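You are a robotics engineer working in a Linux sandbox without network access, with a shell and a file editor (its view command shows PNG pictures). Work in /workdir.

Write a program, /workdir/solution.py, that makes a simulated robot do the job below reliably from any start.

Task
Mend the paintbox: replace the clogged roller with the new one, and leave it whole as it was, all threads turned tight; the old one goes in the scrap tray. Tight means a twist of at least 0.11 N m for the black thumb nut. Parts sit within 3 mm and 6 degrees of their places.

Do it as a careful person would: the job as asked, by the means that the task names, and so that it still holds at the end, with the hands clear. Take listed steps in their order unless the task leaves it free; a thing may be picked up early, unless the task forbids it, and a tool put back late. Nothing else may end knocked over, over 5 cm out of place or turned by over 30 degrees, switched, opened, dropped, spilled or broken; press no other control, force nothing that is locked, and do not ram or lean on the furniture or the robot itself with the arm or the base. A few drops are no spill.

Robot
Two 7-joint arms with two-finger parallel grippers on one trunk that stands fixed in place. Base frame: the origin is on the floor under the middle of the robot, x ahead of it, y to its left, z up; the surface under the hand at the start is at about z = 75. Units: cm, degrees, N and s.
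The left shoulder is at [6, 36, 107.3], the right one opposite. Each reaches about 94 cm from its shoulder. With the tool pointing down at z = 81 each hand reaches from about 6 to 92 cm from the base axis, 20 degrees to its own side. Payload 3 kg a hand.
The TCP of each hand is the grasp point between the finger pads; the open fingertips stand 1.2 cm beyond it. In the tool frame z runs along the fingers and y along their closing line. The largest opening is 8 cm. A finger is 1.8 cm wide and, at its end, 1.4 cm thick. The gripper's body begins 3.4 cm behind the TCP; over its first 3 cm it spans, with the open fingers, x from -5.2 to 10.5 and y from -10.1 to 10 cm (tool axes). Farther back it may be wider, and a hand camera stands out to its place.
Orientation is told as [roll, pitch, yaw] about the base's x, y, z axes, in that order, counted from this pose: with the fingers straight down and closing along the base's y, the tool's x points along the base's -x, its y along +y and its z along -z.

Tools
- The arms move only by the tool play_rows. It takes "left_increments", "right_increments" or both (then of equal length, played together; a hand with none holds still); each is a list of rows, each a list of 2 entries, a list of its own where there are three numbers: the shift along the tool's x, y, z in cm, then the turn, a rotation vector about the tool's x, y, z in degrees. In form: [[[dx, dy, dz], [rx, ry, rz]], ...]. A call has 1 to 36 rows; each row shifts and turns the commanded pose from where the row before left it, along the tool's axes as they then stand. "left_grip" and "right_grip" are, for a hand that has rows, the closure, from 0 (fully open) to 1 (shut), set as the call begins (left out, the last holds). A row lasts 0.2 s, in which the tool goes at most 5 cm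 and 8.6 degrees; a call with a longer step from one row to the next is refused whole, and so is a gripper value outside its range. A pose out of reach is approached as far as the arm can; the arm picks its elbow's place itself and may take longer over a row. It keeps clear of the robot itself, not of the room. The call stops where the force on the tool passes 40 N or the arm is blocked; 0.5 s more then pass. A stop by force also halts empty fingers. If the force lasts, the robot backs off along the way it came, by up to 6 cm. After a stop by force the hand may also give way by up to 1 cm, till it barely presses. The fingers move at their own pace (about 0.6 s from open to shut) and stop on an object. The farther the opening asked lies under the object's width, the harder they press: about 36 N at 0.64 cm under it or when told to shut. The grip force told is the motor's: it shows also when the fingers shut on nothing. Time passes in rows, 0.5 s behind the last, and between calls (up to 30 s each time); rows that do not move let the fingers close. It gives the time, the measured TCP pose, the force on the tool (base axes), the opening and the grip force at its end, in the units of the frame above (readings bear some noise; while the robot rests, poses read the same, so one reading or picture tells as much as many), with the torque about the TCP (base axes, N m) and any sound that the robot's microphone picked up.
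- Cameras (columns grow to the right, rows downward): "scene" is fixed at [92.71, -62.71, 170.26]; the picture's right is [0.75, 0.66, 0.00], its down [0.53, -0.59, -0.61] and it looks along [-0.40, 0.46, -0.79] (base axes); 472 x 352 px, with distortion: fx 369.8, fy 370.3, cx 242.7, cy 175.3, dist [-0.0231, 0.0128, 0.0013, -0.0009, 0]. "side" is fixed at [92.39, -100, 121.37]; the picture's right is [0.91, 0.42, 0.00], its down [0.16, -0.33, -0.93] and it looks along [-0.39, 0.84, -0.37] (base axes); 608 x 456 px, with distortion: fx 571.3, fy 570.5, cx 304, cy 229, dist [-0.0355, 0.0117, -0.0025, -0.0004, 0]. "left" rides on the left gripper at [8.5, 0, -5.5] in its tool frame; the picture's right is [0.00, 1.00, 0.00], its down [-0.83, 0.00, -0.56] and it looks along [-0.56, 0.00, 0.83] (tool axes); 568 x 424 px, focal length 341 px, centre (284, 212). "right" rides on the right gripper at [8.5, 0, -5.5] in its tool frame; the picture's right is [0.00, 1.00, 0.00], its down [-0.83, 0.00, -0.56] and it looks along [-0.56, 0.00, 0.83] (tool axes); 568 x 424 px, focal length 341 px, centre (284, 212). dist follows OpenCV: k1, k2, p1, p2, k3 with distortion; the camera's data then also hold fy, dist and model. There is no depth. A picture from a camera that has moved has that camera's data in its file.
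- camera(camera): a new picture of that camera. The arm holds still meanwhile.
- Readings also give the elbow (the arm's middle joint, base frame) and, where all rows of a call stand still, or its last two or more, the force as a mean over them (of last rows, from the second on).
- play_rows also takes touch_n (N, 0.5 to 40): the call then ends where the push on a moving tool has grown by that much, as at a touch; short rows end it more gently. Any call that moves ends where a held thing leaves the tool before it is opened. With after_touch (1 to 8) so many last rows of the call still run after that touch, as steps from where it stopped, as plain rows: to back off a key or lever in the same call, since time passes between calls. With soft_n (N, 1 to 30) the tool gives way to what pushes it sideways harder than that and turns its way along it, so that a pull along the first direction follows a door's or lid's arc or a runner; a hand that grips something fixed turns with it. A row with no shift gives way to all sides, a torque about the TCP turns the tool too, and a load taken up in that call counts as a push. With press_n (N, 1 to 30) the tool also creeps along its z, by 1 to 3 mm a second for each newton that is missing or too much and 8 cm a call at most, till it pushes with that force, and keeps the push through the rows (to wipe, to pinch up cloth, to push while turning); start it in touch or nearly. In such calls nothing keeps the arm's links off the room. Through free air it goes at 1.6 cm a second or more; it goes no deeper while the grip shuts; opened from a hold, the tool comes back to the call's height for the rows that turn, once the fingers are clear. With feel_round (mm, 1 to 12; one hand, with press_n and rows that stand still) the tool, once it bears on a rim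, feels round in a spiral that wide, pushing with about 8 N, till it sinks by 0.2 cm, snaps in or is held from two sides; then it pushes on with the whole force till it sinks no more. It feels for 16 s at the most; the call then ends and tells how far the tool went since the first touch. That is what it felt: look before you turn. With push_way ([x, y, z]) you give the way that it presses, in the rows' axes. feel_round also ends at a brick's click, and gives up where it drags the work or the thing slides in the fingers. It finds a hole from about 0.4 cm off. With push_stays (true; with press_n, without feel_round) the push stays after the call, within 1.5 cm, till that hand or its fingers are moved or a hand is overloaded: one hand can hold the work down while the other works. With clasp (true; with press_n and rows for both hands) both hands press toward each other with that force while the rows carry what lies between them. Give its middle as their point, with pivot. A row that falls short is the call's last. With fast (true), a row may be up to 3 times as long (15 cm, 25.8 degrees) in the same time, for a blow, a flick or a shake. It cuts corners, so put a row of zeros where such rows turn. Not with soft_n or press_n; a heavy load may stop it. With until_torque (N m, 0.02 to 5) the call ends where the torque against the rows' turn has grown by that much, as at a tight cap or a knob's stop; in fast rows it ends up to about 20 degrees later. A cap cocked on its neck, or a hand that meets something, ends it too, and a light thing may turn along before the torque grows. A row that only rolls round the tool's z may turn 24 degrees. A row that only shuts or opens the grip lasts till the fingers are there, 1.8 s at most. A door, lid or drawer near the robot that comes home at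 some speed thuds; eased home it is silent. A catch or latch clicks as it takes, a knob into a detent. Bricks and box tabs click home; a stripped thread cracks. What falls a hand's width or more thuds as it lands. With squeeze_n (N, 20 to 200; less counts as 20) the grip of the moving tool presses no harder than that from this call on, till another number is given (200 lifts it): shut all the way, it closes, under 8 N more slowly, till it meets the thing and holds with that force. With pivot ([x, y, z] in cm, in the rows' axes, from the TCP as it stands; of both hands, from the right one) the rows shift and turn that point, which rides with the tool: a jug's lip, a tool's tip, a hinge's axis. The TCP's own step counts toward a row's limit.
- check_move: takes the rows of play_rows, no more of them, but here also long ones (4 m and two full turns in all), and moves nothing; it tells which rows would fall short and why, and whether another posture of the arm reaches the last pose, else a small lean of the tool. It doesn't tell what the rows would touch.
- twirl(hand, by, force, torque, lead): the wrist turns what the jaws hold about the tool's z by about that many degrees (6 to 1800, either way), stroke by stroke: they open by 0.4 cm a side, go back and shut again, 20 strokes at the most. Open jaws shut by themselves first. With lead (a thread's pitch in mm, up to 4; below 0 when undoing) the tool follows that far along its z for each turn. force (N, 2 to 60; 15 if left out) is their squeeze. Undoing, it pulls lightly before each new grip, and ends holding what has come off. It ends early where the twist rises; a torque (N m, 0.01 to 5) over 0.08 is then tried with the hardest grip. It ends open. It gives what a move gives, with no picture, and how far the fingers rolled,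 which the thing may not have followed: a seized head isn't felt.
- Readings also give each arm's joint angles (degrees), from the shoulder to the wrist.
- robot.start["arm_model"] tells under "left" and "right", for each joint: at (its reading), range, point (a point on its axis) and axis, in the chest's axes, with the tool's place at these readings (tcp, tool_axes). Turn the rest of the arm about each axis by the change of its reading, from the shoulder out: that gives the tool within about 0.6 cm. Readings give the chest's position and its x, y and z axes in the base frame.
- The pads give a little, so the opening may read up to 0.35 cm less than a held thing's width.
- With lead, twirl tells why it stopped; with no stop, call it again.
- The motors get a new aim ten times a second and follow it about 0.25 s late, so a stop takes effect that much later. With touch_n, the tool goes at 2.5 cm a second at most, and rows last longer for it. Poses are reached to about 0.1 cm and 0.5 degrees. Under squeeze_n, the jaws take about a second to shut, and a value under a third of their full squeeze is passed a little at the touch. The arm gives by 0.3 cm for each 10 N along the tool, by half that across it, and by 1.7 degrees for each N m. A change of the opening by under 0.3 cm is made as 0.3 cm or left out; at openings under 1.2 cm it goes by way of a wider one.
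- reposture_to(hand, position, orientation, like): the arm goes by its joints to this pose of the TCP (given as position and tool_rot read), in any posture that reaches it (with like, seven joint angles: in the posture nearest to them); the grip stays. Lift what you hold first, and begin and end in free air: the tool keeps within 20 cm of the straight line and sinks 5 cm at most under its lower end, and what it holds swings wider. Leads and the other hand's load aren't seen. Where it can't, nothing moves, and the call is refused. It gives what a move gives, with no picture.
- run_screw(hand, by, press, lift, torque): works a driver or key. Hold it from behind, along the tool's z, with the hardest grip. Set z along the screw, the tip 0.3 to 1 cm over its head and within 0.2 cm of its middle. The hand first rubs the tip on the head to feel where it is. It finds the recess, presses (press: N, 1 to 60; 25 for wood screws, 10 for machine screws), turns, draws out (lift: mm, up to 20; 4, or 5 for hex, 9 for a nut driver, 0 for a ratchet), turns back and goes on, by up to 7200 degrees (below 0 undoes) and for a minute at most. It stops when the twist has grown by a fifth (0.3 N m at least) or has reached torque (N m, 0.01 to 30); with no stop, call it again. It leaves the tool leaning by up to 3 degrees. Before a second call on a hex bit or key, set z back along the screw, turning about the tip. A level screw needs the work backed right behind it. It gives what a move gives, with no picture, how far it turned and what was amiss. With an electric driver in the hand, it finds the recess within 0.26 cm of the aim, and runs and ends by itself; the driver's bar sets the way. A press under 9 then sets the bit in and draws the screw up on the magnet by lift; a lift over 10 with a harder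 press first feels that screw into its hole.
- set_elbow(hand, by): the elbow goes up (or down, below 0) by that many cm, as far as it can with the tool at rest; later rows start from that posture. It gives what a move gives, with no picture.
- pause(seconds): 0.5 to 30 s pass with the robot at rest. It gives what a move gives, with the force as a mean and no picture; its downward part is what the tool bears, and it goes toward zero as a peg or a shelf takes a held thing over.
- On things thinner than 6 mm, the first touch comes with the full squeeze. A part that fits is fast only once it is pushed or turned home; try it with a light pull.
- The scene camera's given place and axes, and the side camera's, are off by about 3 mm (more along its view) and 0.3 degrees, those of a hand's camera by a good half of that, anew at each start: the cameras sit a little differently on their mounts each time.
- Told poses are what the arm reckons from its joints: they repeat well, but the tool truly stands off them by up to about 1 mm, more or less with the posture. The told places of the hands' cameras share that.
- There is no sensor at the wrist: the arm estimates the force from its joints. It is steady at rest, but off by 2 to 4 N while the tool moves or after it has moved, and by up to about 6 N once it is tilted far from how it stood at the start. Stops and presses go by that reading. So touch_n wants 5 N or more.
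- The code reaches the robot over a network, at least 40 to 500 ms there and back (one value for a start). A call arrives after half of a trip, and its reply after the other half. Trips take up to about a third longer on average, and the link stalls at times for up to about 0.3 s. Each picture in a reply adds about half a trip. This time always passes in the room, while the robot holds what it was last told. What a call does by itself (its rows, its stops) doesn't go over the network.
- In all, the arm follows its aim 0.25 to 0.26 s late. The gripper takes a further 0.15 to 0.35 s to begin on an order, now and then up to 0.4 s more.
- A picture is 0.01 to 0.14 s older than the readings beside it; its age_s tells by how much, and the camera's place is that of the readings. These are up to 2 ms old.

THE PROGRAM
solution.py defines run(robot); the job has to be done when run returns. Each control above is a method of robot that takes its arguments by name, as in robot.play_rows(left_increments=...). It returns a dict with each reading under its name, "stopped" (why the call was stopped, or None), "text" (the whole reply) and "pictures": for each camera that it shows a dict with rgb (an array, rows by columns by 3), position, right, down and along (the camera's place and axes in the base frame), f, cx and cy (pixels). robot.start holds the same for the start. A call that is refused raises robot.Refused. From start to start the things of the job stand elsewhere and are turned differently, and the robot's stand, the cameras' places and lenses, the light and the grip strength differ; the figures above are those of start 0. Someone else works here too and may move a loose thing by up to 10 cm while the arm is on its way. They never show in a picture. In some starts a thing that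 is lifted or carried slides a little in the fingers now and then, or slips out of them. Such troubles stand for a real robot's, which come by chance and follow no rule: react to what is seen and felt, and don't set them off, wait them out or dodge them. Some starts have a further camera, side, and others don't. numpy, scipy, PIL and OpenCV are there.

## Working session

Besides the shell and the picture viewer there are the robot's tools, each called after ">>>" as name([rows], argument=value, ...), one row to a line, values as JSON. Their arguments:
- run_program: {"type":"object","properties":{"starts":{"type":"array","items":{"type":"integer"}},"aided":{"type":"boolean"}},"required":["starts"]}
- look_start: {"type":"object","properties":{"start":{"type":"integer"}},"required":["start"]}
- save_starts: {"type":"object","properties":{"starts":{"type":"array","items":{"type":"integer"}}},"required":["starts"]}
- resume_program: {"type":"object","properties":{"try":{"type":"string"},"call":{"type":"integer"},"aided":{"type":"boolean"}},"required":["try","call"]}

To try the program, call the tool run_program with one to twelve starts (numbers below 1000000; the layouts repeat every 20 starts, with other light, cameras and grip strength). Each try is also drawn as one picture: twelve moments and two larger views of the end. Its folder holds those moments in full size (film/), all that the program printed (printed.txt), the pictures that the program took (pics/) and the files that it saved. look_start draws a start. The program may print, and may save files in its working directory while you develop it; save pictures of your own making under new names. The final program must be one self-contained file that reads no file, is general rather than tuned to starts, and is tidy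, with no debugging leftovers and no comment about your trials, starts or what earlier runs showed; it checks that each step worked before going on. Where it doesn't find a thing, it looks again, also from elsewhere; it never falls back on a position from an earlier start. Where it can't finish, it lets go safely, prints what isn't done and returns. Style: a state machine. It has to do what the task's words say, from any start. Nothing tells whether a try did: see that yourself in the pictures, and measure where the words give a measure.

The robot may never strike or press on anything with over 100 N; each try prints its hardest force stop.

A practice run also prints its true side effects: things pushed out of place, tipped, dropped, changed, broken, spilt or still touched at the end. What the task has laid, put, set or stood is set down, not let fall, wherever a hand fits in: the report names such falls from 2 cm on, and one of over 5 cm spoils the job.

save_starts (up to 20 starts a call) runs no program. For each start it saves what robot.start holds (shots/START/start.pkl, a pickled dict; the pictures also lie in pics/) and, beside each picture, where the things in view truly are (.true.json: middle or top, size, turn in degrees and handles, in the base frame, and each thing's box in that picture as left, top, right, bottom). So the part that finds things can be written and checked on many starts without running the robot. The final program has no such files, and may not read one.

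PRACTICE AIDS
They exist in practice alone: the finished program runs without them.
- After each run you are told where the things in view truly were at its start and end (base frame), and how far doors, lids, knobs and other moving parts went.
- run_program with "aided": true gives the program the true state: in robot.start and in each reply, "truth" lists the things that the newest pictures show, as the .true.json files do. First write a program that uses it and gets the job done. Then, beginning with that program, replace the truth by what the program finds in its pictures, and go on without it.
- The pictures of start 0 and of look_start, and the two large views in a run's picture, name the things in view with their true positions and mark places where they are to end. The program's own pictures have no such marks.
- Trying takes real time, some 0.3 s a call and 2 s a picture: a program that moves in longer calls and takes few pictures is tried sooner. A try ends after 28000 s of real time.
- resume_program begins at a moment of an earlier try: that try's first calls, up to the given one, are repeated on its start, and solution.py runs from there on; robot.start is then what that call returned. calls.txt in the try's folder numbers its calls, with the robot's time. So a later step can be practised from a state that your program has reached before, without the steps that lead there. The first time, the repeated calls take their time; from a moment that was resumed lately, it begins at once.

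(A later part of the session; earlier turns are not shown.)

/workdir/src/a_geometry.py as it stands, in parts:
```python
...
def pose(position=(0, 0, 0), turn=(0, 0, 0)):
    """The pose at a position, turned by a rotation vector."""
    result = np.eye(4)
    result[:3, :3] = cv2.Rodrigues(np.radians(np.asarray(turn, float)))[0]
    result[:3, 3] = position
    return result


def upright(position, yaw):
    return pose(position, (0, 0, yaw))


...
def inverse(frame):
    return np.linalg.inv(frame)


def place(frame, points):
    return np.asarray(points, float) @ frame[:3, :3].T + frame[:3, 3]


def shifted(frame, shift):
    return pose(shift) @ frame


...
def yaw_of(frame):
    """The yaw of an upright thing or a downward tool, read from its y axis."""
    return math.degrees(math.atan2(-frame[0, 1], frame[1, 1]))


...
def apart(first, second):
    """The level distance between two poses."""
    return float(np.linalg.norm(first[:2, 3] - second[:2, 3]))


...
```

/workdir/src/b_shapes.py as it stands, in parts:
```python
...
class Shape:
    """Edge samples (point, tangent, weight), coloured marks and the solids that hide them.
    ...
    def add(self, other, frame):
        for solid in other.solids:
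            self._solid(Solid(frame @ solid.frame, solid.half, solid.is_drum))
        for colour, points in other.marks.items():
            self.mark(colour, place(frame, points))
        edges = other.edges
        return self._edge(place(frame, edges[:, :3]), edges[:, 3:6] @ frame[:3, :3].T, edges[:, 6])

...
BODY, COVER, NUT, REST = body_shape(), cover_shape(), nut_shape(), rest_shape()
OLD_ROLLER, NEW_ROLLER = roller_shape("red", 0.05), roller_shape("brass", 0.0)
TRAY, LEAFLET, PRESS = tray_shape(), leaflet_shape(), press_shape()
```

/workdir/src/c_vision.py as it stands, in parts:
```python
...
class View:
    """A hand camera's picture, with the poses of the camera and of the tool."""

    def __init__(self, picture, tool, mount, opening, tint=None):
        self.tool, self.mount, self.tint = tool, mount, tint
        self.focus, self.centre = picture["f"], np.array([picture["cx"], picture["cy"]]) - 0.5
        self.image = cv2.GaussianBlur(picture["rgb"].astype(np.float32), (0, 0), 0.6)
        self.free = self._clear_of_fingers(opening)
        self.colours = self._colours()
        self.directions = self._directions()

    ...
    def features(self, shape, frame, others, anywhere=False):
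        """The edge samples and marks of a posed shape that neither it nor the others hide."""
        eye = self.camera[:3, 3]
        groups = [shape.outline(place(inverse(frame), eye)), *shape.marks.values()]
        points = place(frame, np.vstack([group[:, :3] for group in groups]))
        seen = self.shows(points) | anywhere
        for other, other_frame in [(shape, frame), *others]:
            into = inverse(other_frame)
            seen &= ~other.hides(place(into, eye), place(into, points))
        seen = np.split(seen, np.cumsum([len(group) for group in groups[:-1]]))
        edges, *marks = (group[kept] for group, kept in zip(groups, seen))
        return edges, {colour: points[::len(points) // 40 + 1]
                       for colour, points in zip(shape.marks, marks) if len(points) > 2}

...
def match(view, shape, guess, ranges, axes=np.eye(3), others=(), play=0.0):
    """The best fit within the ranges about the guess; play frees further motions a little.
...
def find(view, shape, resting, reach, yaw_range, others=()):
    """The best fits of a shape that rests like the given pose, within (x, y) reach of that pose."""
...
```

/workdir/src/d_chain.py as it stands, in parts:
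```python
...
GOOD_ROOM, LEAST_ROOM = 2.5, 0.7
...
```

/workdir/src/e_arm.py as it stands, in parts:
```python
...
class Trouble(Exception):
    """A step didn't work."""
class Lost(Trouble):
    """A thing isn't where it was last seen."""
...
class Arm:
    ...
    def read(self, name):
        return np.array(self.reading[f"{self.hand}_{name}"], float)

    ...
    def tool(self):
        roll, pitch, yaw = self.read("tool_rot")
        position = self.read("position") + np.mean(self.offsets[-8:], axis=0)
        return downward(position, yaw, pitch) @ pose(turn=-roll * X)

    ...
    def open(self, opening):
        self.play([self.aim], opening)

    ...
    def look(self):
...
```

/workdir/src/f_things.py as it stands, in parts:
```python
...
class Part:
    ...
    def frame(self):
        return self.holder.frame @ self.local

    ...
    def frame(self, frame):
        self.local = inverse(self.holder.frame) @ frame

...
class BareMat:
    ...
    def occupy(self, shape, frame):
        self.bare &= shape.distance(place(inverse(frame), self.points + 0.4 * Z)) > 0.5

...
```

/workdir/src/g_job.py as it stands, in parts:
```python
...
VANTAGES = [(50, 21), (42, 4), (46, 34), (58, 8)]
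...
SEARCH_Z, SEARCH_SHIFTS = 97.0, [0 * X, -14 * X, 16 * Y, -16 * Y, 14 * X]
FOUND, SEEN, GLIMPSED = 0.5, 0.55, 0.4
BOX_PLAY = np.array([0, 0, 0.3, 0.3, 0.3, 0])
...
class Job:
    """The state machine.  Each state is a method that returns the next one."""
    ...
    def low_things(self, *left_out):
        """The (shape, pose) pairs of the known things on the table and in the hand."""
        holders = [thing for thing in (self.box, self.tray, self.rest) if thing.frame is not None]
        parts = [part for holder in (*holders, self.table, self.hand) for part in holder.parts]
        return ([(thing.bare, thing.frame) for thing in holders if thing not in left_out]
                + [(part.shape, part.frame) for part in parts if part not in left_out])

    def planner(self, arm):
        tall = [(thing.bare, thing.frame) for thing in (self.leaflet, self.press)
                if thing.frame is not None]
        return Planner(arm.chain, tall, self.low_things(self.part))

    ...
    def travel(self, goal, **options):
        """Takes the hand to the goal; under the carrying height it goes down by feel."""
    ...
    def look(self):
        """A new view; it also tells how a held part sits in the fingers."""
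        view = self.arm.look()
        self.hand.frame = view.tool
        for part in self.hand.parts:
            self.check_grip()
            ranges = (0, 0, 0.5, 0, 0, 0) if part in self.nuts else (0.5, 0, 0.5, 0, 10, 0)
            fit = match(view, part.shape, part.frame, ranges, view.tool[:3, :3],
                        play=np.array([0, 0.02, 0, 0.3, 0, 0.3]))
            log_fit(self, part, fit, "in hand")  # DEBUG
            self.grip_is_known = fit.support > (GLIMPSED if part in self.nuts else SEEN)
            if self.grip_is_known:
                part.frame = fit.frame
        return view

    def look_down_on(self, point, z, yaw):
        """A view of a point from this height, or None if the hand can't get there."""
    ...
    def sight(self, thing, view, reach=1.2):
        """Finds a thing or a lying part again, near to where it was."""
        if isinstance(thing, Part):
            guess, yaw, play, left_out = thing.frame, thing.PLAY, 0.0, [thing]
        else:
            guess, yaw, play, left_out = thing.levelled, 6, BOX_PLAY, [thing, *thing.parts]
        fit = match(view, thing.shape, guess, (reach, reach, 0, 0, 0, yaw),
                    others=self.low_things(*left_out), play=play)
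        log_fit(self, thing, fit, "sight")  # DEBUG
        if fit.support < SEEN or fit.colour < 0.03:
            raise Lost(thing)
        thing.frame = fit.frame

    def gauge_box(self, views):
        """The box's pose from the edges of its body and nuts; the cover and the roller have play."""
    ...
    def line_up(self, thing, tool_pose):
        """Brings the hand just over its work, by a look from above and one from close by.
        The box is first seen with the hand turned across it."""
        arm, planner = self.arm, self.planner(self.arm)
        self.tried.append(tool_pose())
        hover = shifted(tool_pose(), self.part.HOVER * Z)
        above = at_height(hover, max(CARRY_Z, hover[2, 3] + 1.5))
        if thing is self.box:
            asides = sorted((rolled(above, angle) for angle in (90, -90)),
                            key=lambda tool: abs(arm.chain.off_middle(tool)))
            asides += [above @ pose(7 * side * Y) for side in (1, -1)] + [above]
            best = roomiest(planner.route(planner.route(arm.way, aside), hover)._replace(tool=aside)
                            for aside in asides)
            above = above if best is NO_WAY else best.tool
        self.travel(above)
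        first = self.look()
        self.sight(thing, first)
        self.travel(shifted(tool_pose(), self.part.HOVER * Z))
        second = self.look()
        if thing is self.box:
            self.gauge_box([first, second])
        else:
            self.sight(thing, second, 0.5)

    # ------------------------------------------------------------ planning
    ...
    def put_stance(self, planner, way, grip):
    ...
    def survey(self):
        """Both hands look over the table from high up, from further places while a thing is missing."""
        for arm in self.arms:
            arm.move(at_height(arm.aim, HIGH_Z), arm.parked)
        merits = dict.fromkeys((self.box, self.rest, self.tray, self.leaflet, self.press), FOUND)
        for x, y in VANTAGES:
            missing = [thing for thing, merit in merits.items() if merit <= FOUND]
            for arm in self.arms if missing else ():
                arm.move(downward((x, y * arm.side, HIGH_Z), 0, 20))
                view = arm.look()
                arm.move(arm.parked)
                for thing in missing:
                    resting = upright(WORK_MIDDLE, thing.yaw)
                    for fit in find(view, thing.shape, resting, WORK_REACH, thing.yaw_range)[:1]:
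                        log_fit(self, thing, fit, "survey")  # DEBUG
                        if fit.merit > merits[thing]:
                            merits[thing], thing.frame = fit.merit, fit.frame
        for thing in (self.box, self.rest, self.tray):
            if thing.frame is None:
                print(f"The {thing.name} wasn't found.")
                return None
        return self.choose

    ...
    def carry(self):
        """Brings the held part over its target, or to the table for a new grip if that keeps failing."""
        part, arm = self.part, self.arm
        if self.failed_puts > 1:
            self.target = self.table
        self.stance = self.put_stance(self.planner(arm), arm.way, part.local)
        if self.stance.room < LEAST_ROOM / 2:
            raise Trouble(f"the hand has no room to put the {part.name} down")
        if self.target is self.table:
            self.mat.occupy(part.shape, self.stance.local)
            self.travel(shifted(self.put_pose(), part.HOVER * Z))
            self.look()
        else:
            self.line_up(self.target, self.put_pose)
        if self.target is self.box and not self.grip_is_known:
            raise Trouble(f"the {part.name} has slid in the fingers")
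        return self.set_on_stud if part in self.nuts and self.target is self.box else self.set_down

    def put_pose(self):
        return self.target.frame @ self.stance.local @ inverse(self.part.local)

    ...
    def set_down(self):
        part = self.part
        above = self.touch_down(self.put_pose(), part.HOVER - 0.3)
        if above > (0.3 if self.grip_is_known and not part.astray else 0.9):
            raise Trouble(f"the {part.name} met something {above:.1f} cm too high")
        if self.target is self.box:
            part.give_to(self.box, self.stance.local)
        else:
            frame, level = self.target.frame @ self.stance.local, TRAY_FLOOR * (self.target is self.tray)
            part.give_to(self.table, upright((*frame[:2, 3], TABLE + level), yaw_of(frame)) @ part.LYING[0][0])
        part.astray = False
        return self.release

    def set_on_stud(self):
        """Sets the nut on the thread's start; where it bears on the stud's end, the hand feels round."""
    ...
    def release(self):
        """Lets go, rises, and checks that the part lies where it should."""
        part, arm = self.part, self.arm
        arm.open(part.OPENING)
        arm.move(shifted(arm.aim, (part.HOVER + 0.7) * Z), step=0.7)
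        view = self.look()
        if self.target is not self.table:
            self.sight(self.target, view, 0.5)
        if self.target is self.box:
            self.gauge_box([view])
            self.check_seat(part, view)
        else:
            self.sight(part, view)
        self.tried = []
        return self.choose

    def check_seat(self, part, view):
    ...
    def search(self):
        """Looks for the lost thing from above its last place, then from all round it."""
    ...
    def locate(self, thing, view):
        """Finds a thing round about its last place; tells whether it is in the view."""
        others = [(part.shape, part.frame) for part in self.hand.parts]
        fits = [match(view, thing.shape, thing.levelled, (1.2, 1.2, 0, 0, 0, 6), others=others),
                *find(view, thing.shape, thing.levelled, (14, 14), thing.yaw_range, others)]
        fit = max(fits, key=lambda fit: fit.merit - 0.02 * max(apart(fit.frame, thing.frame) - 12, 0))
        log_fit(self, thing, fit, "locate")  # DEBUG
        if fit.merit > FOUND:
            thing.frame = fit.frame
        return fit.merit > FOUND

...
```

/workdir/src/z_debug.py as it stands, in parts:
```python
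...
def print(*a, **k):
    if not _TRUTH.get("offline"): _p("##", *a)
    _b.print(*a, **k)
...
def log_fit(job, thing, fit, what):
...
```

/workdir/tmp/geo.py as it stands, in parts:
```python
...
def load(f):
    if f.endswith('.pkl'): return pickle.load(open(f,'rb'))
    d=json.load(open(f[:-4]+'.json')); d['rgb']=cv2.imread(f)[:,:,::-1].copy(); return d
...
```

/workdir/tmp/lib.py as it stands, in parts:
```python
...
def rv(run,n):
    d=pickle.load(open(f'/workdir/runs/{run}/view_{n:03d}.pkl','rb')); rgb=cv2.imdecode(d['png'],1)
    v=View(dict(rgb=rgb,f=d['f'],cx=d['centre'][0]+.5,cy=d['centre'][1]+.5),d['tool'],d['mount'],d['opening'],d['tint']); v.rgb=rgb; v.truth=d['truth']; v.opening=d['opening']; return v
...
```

```bash
cd /workdir; grep -v "^    !!" runs/016_start40/log.txt | cut -c1-170 | grep -n -e sight -e gauge -e seated -e "^[0-9]" | head -120
```

```text
1:0 SURVEY  left
11:29 CHOOSE  left
12:44 PLAN second nut left
14:45 CALIBRATE second nut left
15:    v4 sight paintbox [48.7, 2.53, 75.08] yaw 44.5 s0.89 c0.92 v0.93 m0.86  T[48.9, 2.5, 77.8] 44.0/0
16:    v5 sight paintbox [48.82, 2.6, 75.07] yaw 44.5 s0.90 c0.81 v1.00 m0.81  T[48.9, 2.5, 77.8] 44.0/0
17:    v6 sight paintbox [48.89, 2.44, 75.09] yaw 44.5 s0.93 c0.89 v0.93 m0.88  T[48.9, 2.5, 77.8] 44.0/0
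18:    v7 sight paintbox [48.76, 2.36, 75.06] yaw 44.4 s0.93 c0.83 v1.00 m0.85  T[48.9, 2.5, 77.8] 44.0/0
20:63 PLAN second nut left
23:72 APPROACH second nut left
24:    v8 sight paintbox [48.81, 2.49, 75.02] yaw 44.4 s0.92 c0.81 v0.82 m0.82  T[48.9, 2.5, 77.8] 44.0/0
25:    v9 gauge [48.813, 2.503, 74.984] yaw 44.63 tilt [-0.06, -0.19] moved [0.008, 0.011, -0.035] sup [0.93, 0.82] whole 0.84 T[48.9, 2.5, 77.8] 44.0/0
27:84 UNSCREW second nut left
76:204 LIFT second nut left
78:208 CARRY second nut left
80:218 SET_DOWN second nut left
83:222 RELEASE second nut left
84:    v28 sight second nut [35.02, -7.48, 75.7] yaw -45.0 s0.85 c0.30 v1.00 m0.46  T[35.1, -7.4, 75.7] -145.0/0
85:226 CHOOSE second nut left
86:230 PLAN first nut left
89:235 APPROACH first nut left
90:    v30 sight paintbox [48.76, 2.45, 74.93] yaw 44.7 s0.90 c0.78 v0.78 m0.79  T[48.9, 2.5, 77.8] 44.0/0
91:    v31 gauge [48.775, 2.479, 74.979] yaw 44.66 tilt [-0.25, -0.1] moved [0.019, 0.026, 0.051] sup [0.9, 0.89] whole 0.85 T[48.9, 2.5, 77.8] 44.0/0
93:250 UNSCREW first nut left
130:354 LIFT first nut left
132:358 CARRY first nut left
134:362 SET_DOWN first nut left
137:366 RELEASE first nut left
138:    v46 sight first nut [35.01, 9.92, 75.7] yaw -90.0 s0.91 c0.33 v1.00 m0.52  T[35.1, 10.0, 75.7] 1.0/0
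139:369 CHOOSE first nut left
140:374 PLAN cover left
142:376 APPROACH cover left
143:    v48 sight paintbox [48.8, 2.51, 75.03] yaw 44.3 s0.88 c0.82 v1.00 m0.80  T[48.9, 2.5, 77.8] 44.0/0
144:    v49 gauge [48.829, 2.503, 74.978] yaw 44.34 tilt [-0.1, 0.19] moved [0.028, -0.003, -0.052] sup [0.83, 0.67] whole 0.83 T[48.9, 2.5, 77.8] 44.0/0
146:386 GRASP cover left
147:388 LIFT cover left
149:391 CARRY cover left
151:396 SET_DOWN cover left
154:401 RELEASE cover left
155:    v52 sight cover [37.55, -2.57, 75.0] yaw -45.2 s0.98 c0.91 v1.00 m0.93  T[37.7, -2.5, 76.0] -45.0/0
156:404 CHOOSE cover left
157:408 PLAN clogged roller left
159:410 APPROACH clogged roller left
160:    v54 sight paintbox [48.82, 2.48, 74.99] yaw 44.4 s0.83 c0.60 v0.96 m0.64  T[48.9, 2.5, 77.8] 44.0/0
161:    v55 gauge [48.82, 2.484, 74.984] yaw 44.39 tilt [-0.12, 0.1] moved [0.003, 0.003, -0.004] sup [0.87, 0.82] whole 0.82 T[48.9, 2.5, 77.8] 44.0/0
163:422 GRASP clogged roller left
164:424 LIFT clogged roller left
166:428 CARRY clogged roller left
168:    v57 sight scrap tray [39.54, 23.51, 75.3] yaw 31.3 s0.83 c0.99 v0.87 m0.83  T[39.8, 23.2, 76.4] -59.0/0
170:    v58 sight scrap tray [39.59, 23.7, 75.04] yaw 31.3 s0.60 c0.98 v0.85 m0.60  T[39.8, 23.2, 76.4] -59.0/0
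171:433 SET_DOWN clogged roller left
174:440 RELEASE clogged roller left
175:    v59 sight clogged roller [39.55, 23.89, 77.04] yaw 31.3 s0.85 c0.84 v1.00 m0.78  T[39.7, 23.9, 77.0] 31.0/4
176:443 CHOOSE clogged roller left
177:448 PLAN new roller left
179:449 APPROACH new roller left
180:    v61 sight new roller [56.09, -17.45, 77.7] yaw 81.4 s0.81 c0.83 v1.00 m0.74  T[56.2, -17.4, 77.7] 81.0/0
181:    v62 sight new roller [56.07, -17.46, 77.7] yaw 81.2 s0.80 c0.80 v0.96 m0.71  T[56.2, -17.4, 77.7] 81.0/0
183:457 GRASP new roller left
184:458 LIFT new roller left
186:462 CARRY new roller left
188:    v64 sight paintbox [48.82, 2.49, 74.98] yaw 44.4 s0.86 c0.43 v0.88 m0.56  T[48.9, 2.5, 77.8] 44.0/0
190:    v65 gauge [48.822, 2.499, 74.972] yaw 44.42 tilt [-0.1, 0.22] moved [0.003, 0.004, -0.01] sup [0.72, 0.84] whole 0.84 T[48.9, 2.5, 77.8] 44.0/0
191:472 SET_DOWN new roller left
194:478 RELEASE new roller left
195:    v66 sight paintbox [48.85, 2.49, 74.95] yaw 44.5 s0.82 c0.62 v0.96 m0.65  T[48.9, 2.5, 77.8] 44.0/0
196:    v66 seated new roller [48.79, 2.56, 78.38] yaw 44.9 s0.87 c0.84 v1.00 m0.79 off [0.01, 0.07, 0.03] [-0.7, -0.0, 0.4] T[48.9, 2.6, 78.4] 44.0/23
197:482 CHOOSE new roller left
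198:486 PLAN cover left
200:488 APPROACH cover left
201:    v68 sight cover [37.57, -2.59, 75.0] yaw -45.2 s0.97 c0.95 v1.00 m0.94  T[37.7, -2.5, 76.0] -45.0/0
202:    v69 sight cover [37.57, -2.54, 75.0] yaw -45.2 s0.98 c0.89 v1.00 m0.93  T[37.7, -2.5, 76.0] -45.0/0
204:496 GRASP cover left
205:497 LIFT cover left
207:501 CARRY cover left
209:    v71 sight paintbox [48.82, 2.47, 74.94] yaw 44.7 s0.90 c0.55 v1.00 m0.66  T[48.9, 2.5, 77.8] 44.0/0
211:    v72 gauge [48.809, 2.493, 74.967] yaw 44.72 tilt [0.21, -0.3] moved [-0.011, 0.021, 0.028] sup [0.34, 0.74] whole 0.59 T[48.9, 2.5, 77.8] 44.0/0
212:509 SET_DOWN cover left
215:514 RELEASE cover left
216:    v73 sight paintbox [48.82, 2.51, 75.03] yaw 44.9 s0.76 c0.92 v0.97 m0.73  T[48.9, 2.5, 77.8] 44.0/0
217:    v73 seated cover [48.83, 2.51, 79.02] yaw 44.9 s0.94 c0.89 v1.00 m0.89 off [0.0, -0.01, 0.05] [-0.2, 0.3, 0.2] T[49.0, 2.5, 80.0] 45.0/0
218:517 CHOOSE cover left
219:521 PLAN first nut left
221:523 APPROACH first nut left
222:    v75 sight first nut [35.01, 9.91, 75.7] yaw -90.0 s0.98 c0.23 v1.00 m0.47  T[35.1, 10.0, 75.7] 1.0/0
223:    v76 sight first nut [34.99, 9.95, 75.7] yaw -90.0 s0.91 c0.47 v1.00 m0.62  T[35.1, 10.0, 75.7] 1.0/0
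225:531 GRASP first nut left
226:539 LIFT first nut left
228:543 CARRY first nut left
230:    v80 sight paintbox [48.81, 2.5, 74.96] yaw 44.8 s0.78 c0.70 v0.78 m0.65  T[48.9, 2.5, 77.8] 44.0/0
232:    v81 gauge [48.797, 2.503, 75.064] yaw 44.73 tilt [0.29, 0.07] moved [-0.012, 0.008, 0.103] sup [0.78, 0.88] whole 0.83 T[48.9, 2.5, 77.8] 44.0/0
233:550 SET_ON_STUD first nut left
237:555 SCREW first nut left
262:622 TIGHTEN first nut left
281:735 RELEASE first nut left
282:    v96 sight paintbox [48.78, 2.52, 75.08] yaw 44.2 s0.88 c0.98 v0.71 m0.87  T[48.9, 2.6, 77.8] 44.0/0
283:    v96 seated first nut [45.05, -1.12, 80.27] yaw 44.4 s0.89 c0.99 v1.00 m0.88 off [-0.02, 0.01, 0.0] [-3.3, -0.2, 119.9] T[45.2, -1.1, 80.2] 48.0/0
284:738 CHOOSE first nut left
285:743 PLAN second nut left
288:746 APPROACH second nut left
289:    v98 sight second nut [35.05, -7.47, 75.7] yaw -45.0 s0.99 c0.46 v1.00 m0.67  T[35.1, -7.4, 75.7] -145.0/0
290:    v99 sight second nut [35.0, -7.46, 75.7] yaw -45.0 s0.81 c0.37 v1.00 m0.49  T[35.1, -7.4, 75.7] -145.0/0
292:754 GRASP second nut left
293:762 LIFT second nut left
295:766 CARRY second nut left
297:769 SET_DOWN second nut left
300:773 RELEASE second nut left
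301:    v104 sight second nut [35.02, 9.77, 75.7] yaw -90.0 s0.92 c0.32 v1.00 m0.52  T[35.1, 9.8, 75.7] -145.0/0
302:777 CHOOSE second nut left
303:782 PLAN second nut left
305:783 APPROACH second nut left
306:    v106 sight second nut [35.01, 9.7, 75.7] yaw -90.0 s0.98 c0.23 v1.00 m0.47  T[35.1, 9.8, 75.7] -145.0/0
307:    v107 sight second nut [35.0, 9.72, 75.7] yaw -90.0 s0.89 c0.45 v1.00 m0.60  T[35.1, 9.8, 75.7] -145.0/0
309:792 GRASP second nut left
310:800 LIFT second nut left
312:804 CARRY second nut left
314:    v111 sight paintbox [48.81, 2.57, 74.99] yaw 44.1 s0.93 c0.62 v0.69 m0.73  T[48.9, 2.6, 77.8] 44.0/0
316:    v112 gauge [48.822, 2.555, 75.076] yaw 44.07 tilt [0.58, 0.61] moved [0.011, -0.013, 0.09] sup [0.92, 0.79] whole 0.81 T[48.9, 2.6, 77.8] 44.0/0
317:812 SET_ON_STUD second nut left
321:816 SCREW second nut left
```

```bash
cd /workdir; python3 - <<'EOF'
def sub(f,a,b,n=1):
    s=open(f).read(); assert s.count(a)>=1,(f,a); assert n==0 or s.count(a)==n,(f,a,s.count(a)); open(f,'w').write(s.replace(a,b))
v='src/c_vision.py'; g='src/g_job.py'; t='src/f_things.py'
sub(v,'''    """A hand camera's picture, with the poses of the camera and of the tool."""''','''    """A hand camera's picture, with the poses of the camera and of the tool.
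    Its load is what the hand held, as (shape, pose) pairs."""''')
sub(v,"self.tool, self.mount, self.tint = tool, mount, tint","self.tool, self.mount, self.tint, self.load = tool, mount, tint, []")
sub(v,"[(shape, frame), *others]:","[(shape, frame), *others, *self.load]:")
sub(g,"known things on the table and in the hand.","known things on the table.")
sub(g,"(*holders, self.table, self.hand) for part","(*holders, self.table) for part")
sub(g,"""                part.frame = fit.frame
        return view""","""                part.frame = fit.frame
            view.load = [(part.shape, part.frame)]
        return view""")
sub(g,"""        others = [(part.shape, part.frame) for part in self.hand.parts]
        fits = [match(view, thing.shape, thing.levelled, (1.2, 1.2, 0, 0, 0, 6), others=others),
                *find(view, thing.shape, thing.levelled, (14, 14), thing.yaw_range, others)]""",
"""        fits = [match(view, thing.shape, thing.levelled, (1.2, 1.2, 0, 0, 0, 6)),
                *find(view, thing.shape, thing.levelled, (14, 14), thing.yaw_range)]""")
sub(g,"""        merits = dict.fromkeys((self.box, self.rest, self.tray, self.leaflet, self.press), FOUND)
        for x, y in VANTAGES:
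            missing = [thing for thing, merit in merits.items() if merit <= FOUND]
""","""        merits = {self.box: FOUND, self.rest: 0.35, self.tray: 0.67, self.leaflet: FOUND, self.press: FOUND}
        for x, y in VANTAGES:
            missing = [thing for thing in merits if thing.frame is None]
""")
EOF
cat > tmp/s2.py <<'EOF'
exec(open('tmp/lib.py').read())
import re
rng=np.random.default_rng(1)
def state(v,B):
    parts=[]
    for t in v.truth:
        if 'centre' not in t: continue
        l=place(inverse(B),t['centre'])
        if t['name']=='black thumb nut' and abs(abs(l[0])-5.2)<.4 and abs(l[1])<.4 and l[2]<6: parts.append((NUT,pose((np.sign(l[0])*5.2,0,l[2]))))
        if t['name']=='roller cover' and np.linalg.norm(l[:2])<.5 and l[2]<5.3: parts.append((COVER,pose(4*Z)))
        if t['name']=='clogged roller' and np.linalg.norm(l[:2])<.5 and l[2]<3.7: parts.append((OLD_ROLLER,pose(3.4*Z)))
        if t['name']=='new roller' and np.linalg.norm(l[:2])<.5 and l[2]<3.7: parts.append((NEW_ROLLER,pose(3.4*Z)))
    s=Shape('navy').add(BODY,np.eye(4))
    for p,f in parts: s.add(p,f)
    return s,len(parts)
for run in ('016_start40','016_start43','016_start49'):
  for line in open(f'runs/{run}/log.txt'):
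    m=re.match(r'\s+v(\d+) sight (paintbox|scrap tray) (\[.*?\]) yaw (\S+) s(\S+)',line)
    if not m or int(m[1]) in (5,6,7): continue
    v=rv(run,int(m[1])); B=upright((*eval(m[3])[:2],75),float(m[4]))
    s,n=state(v,B) if m[2]=='paintbox' else (TRAY,0)
    true=match(v,s,B,(1.2,1.2,0,0,0,6),play=BOX_PLAY); res=[]
    for d in (1.6,2.2,3,4,6,10):
        for a in (0,90,180,270,45):
            if rng.random()<.5: continue
            g=B@pose(d*np.array([np.cos(np.radians(a)),np.sin(np.radians(a)),0]))
            f=match(v,s,g,(1.2,1.2,0,0,0,6),play=BOX_PLAY)
            if apart(f.frame,B)>.35: res.append((round(f.support,2),round(f.colour,2),d,a,round(apart(f.frame,B),1)))
    print(run[4:],m[1],m[2],n,'true %.2f c%.2f'%(true.support,true.colour),sorted(res)[::-1][:3],flush=True)
EOF
time timeout 560 python3 tmp/s2.py
```

```text
start40 4 paintbox 4 true 0.89 c0.92 [(0.46, np.float32(0.81), 2.2, 90, 0.5), (0.41, np.float32(0.7), 2.2, 270, 0.5), (0.39, np.float32(0.55), 3, 0, 1.6)]
start40 8 paintbox 4 true 0.92 c0.80 [(0.69, np.float32(0.79), 2.2, 180, 0.4), (0.62, np.float32(0.79), 2.2, 0, 0.7), (0.6, np.float32(0.79), 1.6, 45, 0.6)]
start40 30 paintbox 3 true 0.90 c0.78 [(0.62, np.float32(0.78), 1.6, 45, 0.5), (0.61, np.float32(0.68), 2.2, 180, 0.5), (0.51, np.float32(0.84), 2.2, 270, 0.4)]
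start40 48 paintbox 2 true 0.88 c0.82 [(0.61, np.float32(0.76), 2.2, 180, 0.4), (0.49, np.float32(0.73), 3, 0, 1.3), (0.47, np.float32(0.7), 2.2, 45, 1.5)]
start40 54 paintbox 1 true 0.83 c0.60 [(0.68, np.float32(1.0), 10, 0, 10.3), (0.5, np.float32(0.64), 4, 0, 2.6), (0.43, np.float32(0.55), 3, 180, 1.3)]
start40 57 scrap tray 0 true 0.78 c0.90 [(0.71, np.float32(0.61), 3, 90, 3.4), (0.64, np.float32(0.39), 10, 270, 9.0), (0.54, np.float32(0.27), 10, 0, 11.5)]
start40 58 scrap tray 0 true 0.56 c0.85 [(0.73, np.float32(0.8), 2.2, 270, 0.6), (0.59, np.float32(0.84), 1.6, 270, 0.8), (0.52, np.float32(0.55), 2.2, 45, 2.0)]
start40 64 paintbox 0 true 0.72 c0.33 [(0.63, np.float32(1.0), 10, 0, 10.3), (0.6, np.float32(0.29), 1.6, 45, 0.4), (0.53, np.float32(0.45), 2.2, 0, 2.2)]
start40 66 paintbox 1 true 0.82 c0.62 [(0.48, np.float32(0.43), 3, 0, 2.3), (0.44, np.float32(0.52), 2.2, 45, 1.8), (0.4, np.float32(0.65), 2.2, 270, 0.8)]
start40 71 paintbox 1 true 0.36 c0.14 [(0.2, np.float32(0.13), 4, 90, 2.5), (0.19, np.float32(0.07), 10, 180, 10.0), (0.19, np.float32(0.03), 4, 270, 4.2)]
start40 73 paintbox 2 true 0.76 c0.92 [(0.55, np.float32(0.77), 3, 180, 1.3), (0.47, np.float32(0.48), 2.2, 0, 0.5), (0.46, np.float32(0.41), 4, 180, 2.3)]
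start40 80 paintbox 2 true 0.78 c0.70 [(0.64, np.float32(0.7), 2.2, 0, 0.4), (0.58, np.float32(0.61), 2.2, 45, 1.4), (0.57, np.float32(0.47), 4, 0, 2.3)]
start40 96 paintbox 3 true 0.85 c0.98 [(0.61, np.float32(0.94), 2.2, 0, 0.4), (0.42, np.float32(0.39), 4, 180, 2.4), (0.27, np.float32(0.12), 6, 90, 5.9)]
start40 111 paintbox 3 true 0.83 c0.62 [(0.59, np.float32(0.58), 3, 0, 1.3), (0.59, np.float32(0.53), 3, 180, 1.3), (0.54, np.float32(0.37), 4, 180, 2.4)]
start40 126 paintbox 4 true 0.76 c0.49 [(0.61, np.float32(0.46), 6, 180, 6.0), (0.55, np.float32(0.62), 2.2, 0, 0.5), (0.46, np.float32(0.39), 2.2, 270, 0.5)]
start43 4 paintbox 4 true 0.88 c0.77 [(0.52, np.float32(0.77), 2.2, 180, 1.1), (0.48, np.float32(0.63), 3, 0, 1.9), (0.46, np.float32(0.5), 4, 0, 2.9)]
start43 8 paintbox 4 true 0.94 c0.78 [(0.58, np.float32(0.79), 1.6, 0, 0.5), (0.48, np.float32(0.79), 2.2, 0, 1.1), (0.43, np.float32(0.52), 4, 0, 2.7)]
start43 26 paintbox 3 true 0.86 c0.76 [(0.6, np.float32(0.52), 1.6, 180, 0.6), (0.58, np.float32(0.64), 2.2, 0, 1.2), (0.55, np.float32(0.47), 2.2, 180, 1.3)]
start43 27 paintbox 3 true 0.95 c0.81 [(0.63, np.float32(0.78), 1.6, 180, 0.5), (0.53, np.float32(0.75), 2.2, 0, 0.9), (0.52, np.float32(0.76), 2.2, 180, 1.0)]
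start43 28 paintbox 3 true 0.83 c0.80 [(0.51, np.float32(0.78), 1.6, 90, 0.4), (0.47, np.float32(0.55), 4, 180, 3.4), (0.47, np.float32(0.52), 3, 0, 3.0)]
start43 29 paintbox 3 true 0.91 c0.80 [(0.48, np.float32(0.68), 3, 0, 2.1), (0.47, np.float32(0.58), 3, 180, 1.9), (0.45, np.float32(0.57), 4, 0, 2.8)]
start43 30 paintbox 3 true 0.88 c0.81 [(0.59, np.float32(0.75), 2.2, 45, 0.6), (0.55, np.float32(0.8), 1.6, 180, 0.5), (0.51, np.float32(0.72), 2.2, 0, 0.9)]
start43 48 paintbox 2 true 0.89 c0.83 [(0.63, np.float32(0.82), 1.6, 180, 0.4), (0.57, np.float32(0.8), 2.2, 0, 1.0), (0.49, np.float32(0.56), 4, 0, 2.7)]
start43 54 paintbox 1 true 0.83 c0.71 [(0.53, np.float32(0.64), 2.2, 45, 0.5), (0.5, np.float32(0.6), 2.2, 0, 0.9), (0.45, np.float32(0.78), 1.6, 270, 0.4)]
start43 57 scrap tray 0 true 0.82 c0.85 [(0.79, np.float32(0.74), 2.2, 270, 2.8), (0.58, np.float32(0.68), 4, 270, 2.7), (0.57, np.float32(0.71), 1.6, 90, 1.3)]
start43 58 scrap tray 0 true 0.68 c0.82 [(0.78, np.float32(0.42), 10, 180, 11.1), (0.62, np.float32(0.59), 1.6, 90, 0.9), (0.59, np.float32(0.64), 2.2, 45, 1.0)]
start43 64 paintbox 0 true 0.73 c0.52 [(0.68, np.float32(0.97), 10, 180, 10.3), (0.55, np.float32(0.5), 3, 180, 3.0), (0.54, np.float32(0.51), 4, 180, 4.0)]
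start43 66 paintbox 1 true 0.82 c0.58 [(0.48, np.float32(0.59), 1.6, 180, 0.4), (0.46, np.float32(0.37), 3, 180, 2.4), (0.45, np.float32(0.36), 4, 180, 2.7)]
start43 71 paintbox 1 true 0.37 c0.18 [(0.27, np.float32(0.26), 10, 0, 10.4), (0.2, np.float32(0.07), 2.2, 180, 2.1), (0.19, np.float32(0.17), 3, 0, 3.0)]
start43 73 paintbox 2 true 0.80 c0.89 [(0.48, np.float32(0.33), 2.2, 0, 1.4), (0.45, np.float32(0.6), 3, 180, 1.8), (0.44, np.float32(0.65), 10, 180, 10.1)]
start43 80 paintbox 2 true 0.84 c0.76 [(0.55, np.float32(0.78), 2.2, 180, 1.0), (0.44, np.float32(0.74), 1.6, 90, 0.4), (0.44, np.float32(0.66), 2.2, 270, 1.3)]
start43 96 paintbox 3 true 0.90 c0.74 [(0.61, np.float32(0.69), 1.6, 180, 0.4), (0.48, np.float32(0.5), 6, 0, 4.9), (0.46, np.float32(0.48), 6, 180, 5.1)]
start43 103 paintbox 3 true 0.87 c0.79 [(0.56, np.float32(0.74), 2.2, 180, 0.9), (0.5, np.float32(0.47), 6, 180, 4.7), (0.5, np.float32(0.47), 3, 180, 1.7)]
start43 110 paintbox 4 true 0.89 c0.79 [(0.59, np.float32(0.78), 2.2, 45, 0.6), (0.55, np.float32(0.76), 2.2, 0, 1.0), (0.51, np.float32(0.51), 3, 180, 2.1)]
start43 124 paintbox 4 true 0.94 c0.77 [(0.52, np.float32(0.63), 2.2, 180, 1.1), (0.51, np.float32(0.45), 3, 180, 3.0), (0.5, np.float32(0.53), 3, 0, 1.7)]
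start49 4 paintbox 4 true 0.91 c0.94 [(0.55, np.float32(0.91), 1.6, 180, 0.4), (0.45, np.float32(0.78), 1.6, 90, 0.4), (0.42, np.float32(0.23), 10, 0, 10.4)]
start49 8 paintbox 4 true 0.93 c0.79 [(0.58, np.float32(0.75), 1.6, 0, 0.6), (0.52, np.float32(0.73), 2.2, 0, 1.0), (0.49, np.float32(0.69), 1.6, 270, 0.4)]
start49 26 paintbox 3 true 0.93 c0.75 [(0.68, np.float32(0.78), 1.6, 0, 0.4), (0.55, np.float32(0.75), 2.2, 0, 1.0), (0.5, np.float32(0.66), 2.2, 180, 1.0)]
start49 44 paintbox 2 true 0.91 c0.83 [(0.63, np.float32(0.78), 1.6, 180, 0.4), (0.62, np.float32(0.88), 1.6, 0, 0.4), (0.47, np.float32(0.61), 2.2, 90, 1.3)]
start49 50 paintbox 1 true 0.85 c0.62 [(0.51, np.float32(0.68), 4, 0, 2.7), (0.5, np.float32(0.64), 2.2, 0, 1.3), (0.5, np.float32(0.52), 2.2, 180, 1.0)]
start49 53 scrap tray 0 true 0.77 c0.76 [(0.63, np.float32(0.58), 2.2, 180, 1.7), (0.59, np.float32(0.58), 4, 90, 3.9), (0.44, np.float32(0.79), 2.2, 0, 1.0)]
start49 54 scrap tray 0 true 0.75 c0.84 [(0.61, np.float32(0.58), 3, 90, 3.1), (0.6, np.float32(0.57), 6, 180, 4.7), (0.58, np.float32(0.56), 4, 90, 4.1)]
start49 60 paintbox 0 true 0.74 c0.31 [(0.54, np.float32(0.32), 1.6, 180, 0.4), (0.48, np.float32(0.29), 2.2, 180, 1.0), (0.36, np.float32(0.09), 6, 180, 6.0)]
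start49 62 paintbox 1 true 0.87 c0.74 [(0.5, np.float32(0.43), 4, 0, 2.7), (0.49, np.float32(0.64), 1.6, 180, 0.4), (0.48, np.float32(0.74), 1.6, 0, 0.4)]
start49 67 paintbox 1 true 0.38 c0.20 [(0.33, np.float32(0.15), 4, 270, 4.3), (0.31, np.float32(0.12), 10, 270, 9.6), (0.28, np.float32(0.13), 6, 270, 5.4)]
start49 69 paintbox 2 true 0.76 c0.93 [(0.6, np.float32(0.92), 1.6, 180, 0.4), (0.44, np.float32(0.48), 6, 180, 4.8), (0.4, np.float32(0.7), 10, 180, 10.0)]
start49 88 paintbox 2 true 0.80 c0.74 [(0.6, np.float32(0.59), 4, 0, 4.0), (0.59, np.float32(0.73), 2.2, 0, 1.0), (0.46, np.float32(0.03), 6, 90, 6.2)]
start49 104 paintbox 3 true 0.88 c0.98 [(0.44, np.float32(0.75), 2.2, 0, 0.9), (0.4, np.float32(0.79), 2.2, 180, 1.1), (0.4, np.float32(0.6), 3, 180, 1.8)]
start49 111 paintbox 3 true 0.87 c0.76 [(0.52, np.float32(0.72), 2.2, 0, 0.9), (0.45, np.float32(0.39), 6, 180, 5.0), (0.41, np.float32(0.4), 3, 180, 3.0)]
start49 113 paintbox 3 true 0.89 c0.77 [(0.51, np.float32(0.7), 2.2, 0, 1.3), (0.51, np.float32(0.67), 1.6, 270, 0.4), (0.43, np.float32(0.46), 4, 0, 2.8)]
start49 123 paintbox 3 true 0.90 c0.75 [(0.59, np.float32(0.76), 1.6, 0, 0.6), (0.53, np.float32(0.65), 1.6, 270, 0.4), (0.45, np.float32(0.45), 3, 180, 2.3)]
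start49 137 paintbox 4 true 0.80 c0.63 [(0.52, np.float32(0.46), 2.2, 180, 2.2), (0.52, np.float32(0.39), 4, 180, 2.9), (0.47, np.float32(0.79), 1.6, 90, 0.5)]
real	4m0.774s
user	3m57.764s
sys	0m0.123s
```

```bash
cd /workdir; cat > tmp/ed.py <<'EOF'
def sub(f,a,b,n=1):
    s=open(f).read(); assert s.count(a)>=1,(f,a); assert n==0 or s.count(a)==n,(f,a,s.count(a)); open(f,'w').write(s.replace(a,b))
A='src/a_geometry.py'; B='src/b_shapes.py'; V='src/c_vision.py'; C='src/d_chain.py'; E='src/e_arm.py'; T='src/f_things.py'; G='src/g_job.py'; D='src/z_debug.py'
EOF
python3 - <<'EOF'
exec(open('tmp/ed.py').read())
sub(G,"FOUND, SEEN, GLIMPSED = 0.5, 0.55, 0.4","SURE, SEEN, FOUND, GLIMPSED = 0.74, 0.55, 0.5, 0.4")
sub(G,'''        """Finds a thing or a lying part again, near to where it was."""
        if isinstance(thing, Part):
            guess, yaw, play, left_out = thing.frame, thing.PLAY, 0.0, [thing]
        else:
            guess, yaw, play, left_out = thing.levelled, 6, BOX_PLAY, [thing, *thing.parts]
        fit = match(view, thing.shape, guess, (reach, reach, 0, 0, 0, yaw),
                    others=self.low_things(*left_out), play=play)
        log_fit(self, thing, fit, "sight")  # DEBUG
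        if fit.support < SEEN or fit.colour < 0.03:
            raise Lost(thing)
        thing.frame = fit.frame
''','''        """Finds the box or a lying part again, near to where it was.  A fit that isn't sure has
        to hold against a wider search."""
        if thing is self.box:
            guess, yaw, play, others = thing.levelled, 6, BOX_PLAY, self.low_things(thing, *thing.parts)
        else:
            guess, yaw, play, others = thing.frame, thing.PLAY, 0.0, self.low_things(thing)
        fit = match(view, thing.shape, guess, (reach, reach, 0, 0, 0, yaw), others=others, play=play)
        log_fit(self, thing, fit, "sight")  # DEBUG
        if fit.support < SURE:
            wide = match(view, thing.shape, guess, (5, 5, 0, 0, 0, 2 * yaw), others=others, play=play)
            log_fit(self, thing, wide, "wide")  # DEBUG
            fit = wide if wide.support > SURE and wide.merit > fit.merit else fit
        if fit.support < SEEN or fit.colour < 0.03 or apart(fit.frame, guess) > 2 * reach:
            raise Lost(thing)
        thing.frame = fit.frame

    def sight_tray(self):
        """Finds the tray again, from high enough to see all of it."""
        view = self.look_down_on(self.tray.frame[:3, 3], SEARCH_Z, yaw_of(self.arm.aim))
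        if not (view and self.locate(self.tray, view)):
            raise Lost(self.tray)
''')
sub(G,'''        second = self.look()
        if thing is self.box:
            self.gauge_box([first, second])
        else:
            self.sight(thing, second, 0.5)
''','''        second = self.look()
        self.sight(thing, second, 0.5)
        if thing is self.box:
            self.gauge_box([first, second])
''')
sub(G,'''            self.target = self.table
        self.stance = self.put_stance(self.planner(arm), arm.way, part.local)
        if self.stance.room < LEAST_ROOM / 2:
            raise Trouble(f"the hand has no room to put the {part.name} down")
        if self.target is self.table:
            self.mat.occupy(part.shape, self.stance.local)
            self.travel(shifted(self.put_pose(), part.HOVER * Z))
            self.look()
        else:
            self.line_up(self.target, self.put_pose)
        if self.target is self.box and not self.grip_is_known:
            raise Trouble(f"the {part.name} has slid in the fingers")
        return self.set_on_stud if part in self.nuts and self.target is self.box else self.set_down
''','''            self.target = self.table
        if self.target is self.tray:
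            self.sight_tray()
        self.stance = self.put_stance(self.planner(arm), arm.way, part.local)
        if self.stance.room < LEAST_ROOM / 2:
            raise Trouble(f"the hand has no room to put the {part.name} down")
        if self.target is not self.box:
            self.mat.occupy(part.shape, self.target.frame @ self.stance.local)
            self.travel(shifted(self.put_pose(), part.HOVER * Z))
            self.look()
            return self.set_down
        self.line_up(self.box, self.put_pose)
        if not self.grip_is_known:
            raise Trouble(f"the {part.name} has slid in the fingers")
        return self.set_on_stud if part in self.nuts else self.set_down
''')
sub(G,'''        if self.target is not self.table:
            self.sight(self.target, view, 0.5)
        if self.target is self.box:
            self.gauge_box([view])
            self.check_seat(part, view)
        else:
            self.sight(part, view)
''','''        if self.target is self.box:
            self.sight(self.box, view, 0.5)
            self.gauge_box([view])
            self.check_seat(part, view)
        else:
            self.sight(part, view)
        if self.target is self.tray:
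            self.sight_tray()
''')
EOF
python3 build.py; cat > tmp/s3.py <<'EOF'
exec(open('tmp/lib.py').read())
class R: pass
r=R(); r.start=pickle.load(open('shots/0/start.pkl','rb')); J=Job(r)
EOF
grep -n -B12 -A12 "Trouble" runs/016_start42/log.txt | grep -v "^[0-9]*.    !!" | cut -c1-170 | sed -n 1,70p
```

```text
1801 lines; longest 241
270-    v92 seated first nut [48.3, -1.03, 80.25] yaw 100.3 s0.87 c0.99 v1.00 m0.87 off [-0.01, 0.0, -0.01] [0.2, -0.7, -180.0] T[48.1, -1.1, 80.2] -162.0/0
271-865 CHOOSE first nut left
272-870 PLAN second nut left
273-    plan left room 2.7 joints [46.0, 7.0, -16.0, 93.0, 12.0, 97.0, 29.0] stroke 90 cpu 39
274-    posture left [46.0, 7.0, -16.0, 93.0, 12.0, 97.0, 29.0] -> [47.0, 8.0, -17.0, 92.0, 12.0, 98.0, 29.0] None
275-874 APPROACH second nut left
276-    v94 sight second nut [47.51, 20.0, 75.7] yaw -60.0 s0.96 c0.64 v1.00 m0.77  T[47.4, 19.9, 75.7] 61.0/0
277-    v95 sight second nut [47.53, 20.0, 75.7] yaw -60.0 s0.83 c0.36 v1.00 m0.49  T[47.4, 19.9, 75.7] 61.0/0
278-    at part err [0.03, -0.03, -0.04] [0.0, -0.2, 0.0] F [-0.8, -0.4, 1.5] open 2.69
279-884 GRASP second nut left
280-895 LIFT second nut left
282:## Trouble in state lift: stopped in row 4 (left hand): the held thing left the tool; the commanded pose is now the measured one
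283-899 RECOVER second nut left
284-902 SEARCH second nut left
285-    v98 locate paintbox [47.28, 4.05, 75.0] yaw 100.4 s0.87 c0.81 v0.89 m0.78  T[47.2, 4.0, 77.8] 100.0/0
286-    v98 locate roller rest [52.92, -11.55, 75.0] yaw 89.6 s0.00 c0.00 v0.00 m0.00  
287-    v98 locate scrap tray [35.05, 23.22, 75.0] yaw -12.2 s0.82 c0.97 v0.34 m0.46  T[35.2, 23.3, 76.4] -102.0/0
288-    v98 seated second nut [46.4, 9.43, 80.19] yaw 100.4 s0.13 c0.01 v1.00 m0.01 off [30.53, -36.05, -77.28] [0.4, -0.4, 104.7] T[50.1, 18.8, 76.1] 69.0/90
289-    v98 seated second nut [46.22, 9.11, 80.44] yaw 100.4 s0.06 c0.00 v1.00 m0.00 off [30.37, -36.38, -77.03] [-1.0, -0.3, 104.7] T[48.1, -1.1, 80.2] -162.0/0
290-    v98 seated second nut [46.63, 9.09, 80.91] yaw 100.4 s0.09 c0.00 v1.00 m0.00 off [30.78, -36.37, -76.55] [-1.4, -0.1, 104.7] T[48.1, -1.1, 80.2] -162.0/0
291-    v98 lying second nut [50.27, 18.87, 75.7] yaw 0.0 s0.75 c0.48 v1.00 m0.52  T[50.1, 18.8, 76.1] 69.0/90
292-908 CHOOSE second nut left
293-916 PLAN second nut left
294-    plan left room 3.6 joints [46.0, 7.0, -16.0, 93.0, 12.0, 97.0, 29.0] stroke 90 cpu 45
295-918 APPROACH second nut left
296-    v100 sight second nut [50.28, 18.77, 75.7] yaw -90.0 s0.38 c0.66 v1.00 m0.30  T[50.1, 18.8, 76.1] 69.0/90
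297:## Trouble in state approach: the second nut isn't where it was
298-923 RECOVER second nut left
299-926 SEARCH second nut left
300-    v101 locate paintbox [47.3, 4.05, 75.0] yaw 100.3 s0.94 c0.89 v0.88 m0.89  T[47.2, 4.0, 77.8] 100.0/0
301-    v101 locate roller rest [52.92, -11.55, 75.0] yaw 89.6 s0.00 c0.00 v0.00 m0.00  
302-    v101 locate scrap tray [35.15, 23.69, 75.0] yaw -12.2 s1.00 c0.98 v0.21 m0.35  T[35.2, 23.3, 76.4] -102.0/0
303-    v101 seated second nut [46.5, 9.31, 80.23] yaw 100.3 s0.06 c0.01 v1.00 m0.01 off [19.03, -44.96, -70.47] [1.1, -0.6, 90.0] T[50.1, 18.8, 76.1] 69.0/90
304-    v101 seated second nut [46.31, 9.13, 80.45] yaw 100.3 s0.09 c0.00 v1.00 m0.01 off [18.8, -45.09, -70.25] [-1.0, 0.9, 90.0] T[50.1, 18.8, 76.1] 69.0/90
305-    v101 seated second nut [46.37, 9.17, 80.82] yaw 100.3 s0.07 c0.00 v1.00 m0.00 off [18.88, -45.07, -69.88] [0.1, -0.3, 90.0] T[50.1, 18.8, 76.1] 69.0/90
306-    v101 lying second nut [44.4, 9.77, 75.7] yaw -0.0 s0.72 c0.61 v1.00 m0.56  T[50.1, 18.8, 76.1] 69.0/90
307-930 CHOOSE second nut left
308-939 PLAN second nut left
309:## Trouble in state plan: neither arm has room to move the second nut
310-939 RECOVER second nut left
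311-943 CHOOSE second nut left
312-945 PLAN second nut left
313:## Trouble in state plan: neither arm has room to move the second nut
314-945 RECOVER second nut left
315-949 CHOOSE second nut left
316-951 PLAN second nut left
317:## Trouble in state plan: neither arm has room to move the second nut
318-951 RECOVER second nut left
319-955 CHOOSE second nut left
320-957 PLAN second nut left
321:## Trouble in state plan: neither arm has room to move the second nut
322-957 RECOVER second nut left
323-961 CHOOSE second nut left
324-963 PLAN second nut left
325:## Trouble in state plan: neither arm has room to move the second nut
326-963 RECOVER second nut left
327-967 CHOOSE second nut left
328-969 PLAN second nut left
329:## Trouble in state plan: neither arm has room to move the second nut
330-969 RECOVER second nut left
331-973 CHOOSE second nut left
332-975 PLAN second nut left
333:## Trouble in state plan: neither arm has room to move the second nut
334-975 RECOVER second nut left
335-979 CHOOSE second nut left
336-981 PLAN second nut left
337:## Trouble in state plan: neither arm has room to move the second nut
338-981 RECOVER second nut left
339-985 CHOOSE second nut left
340-988 PLAN second nut left
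```

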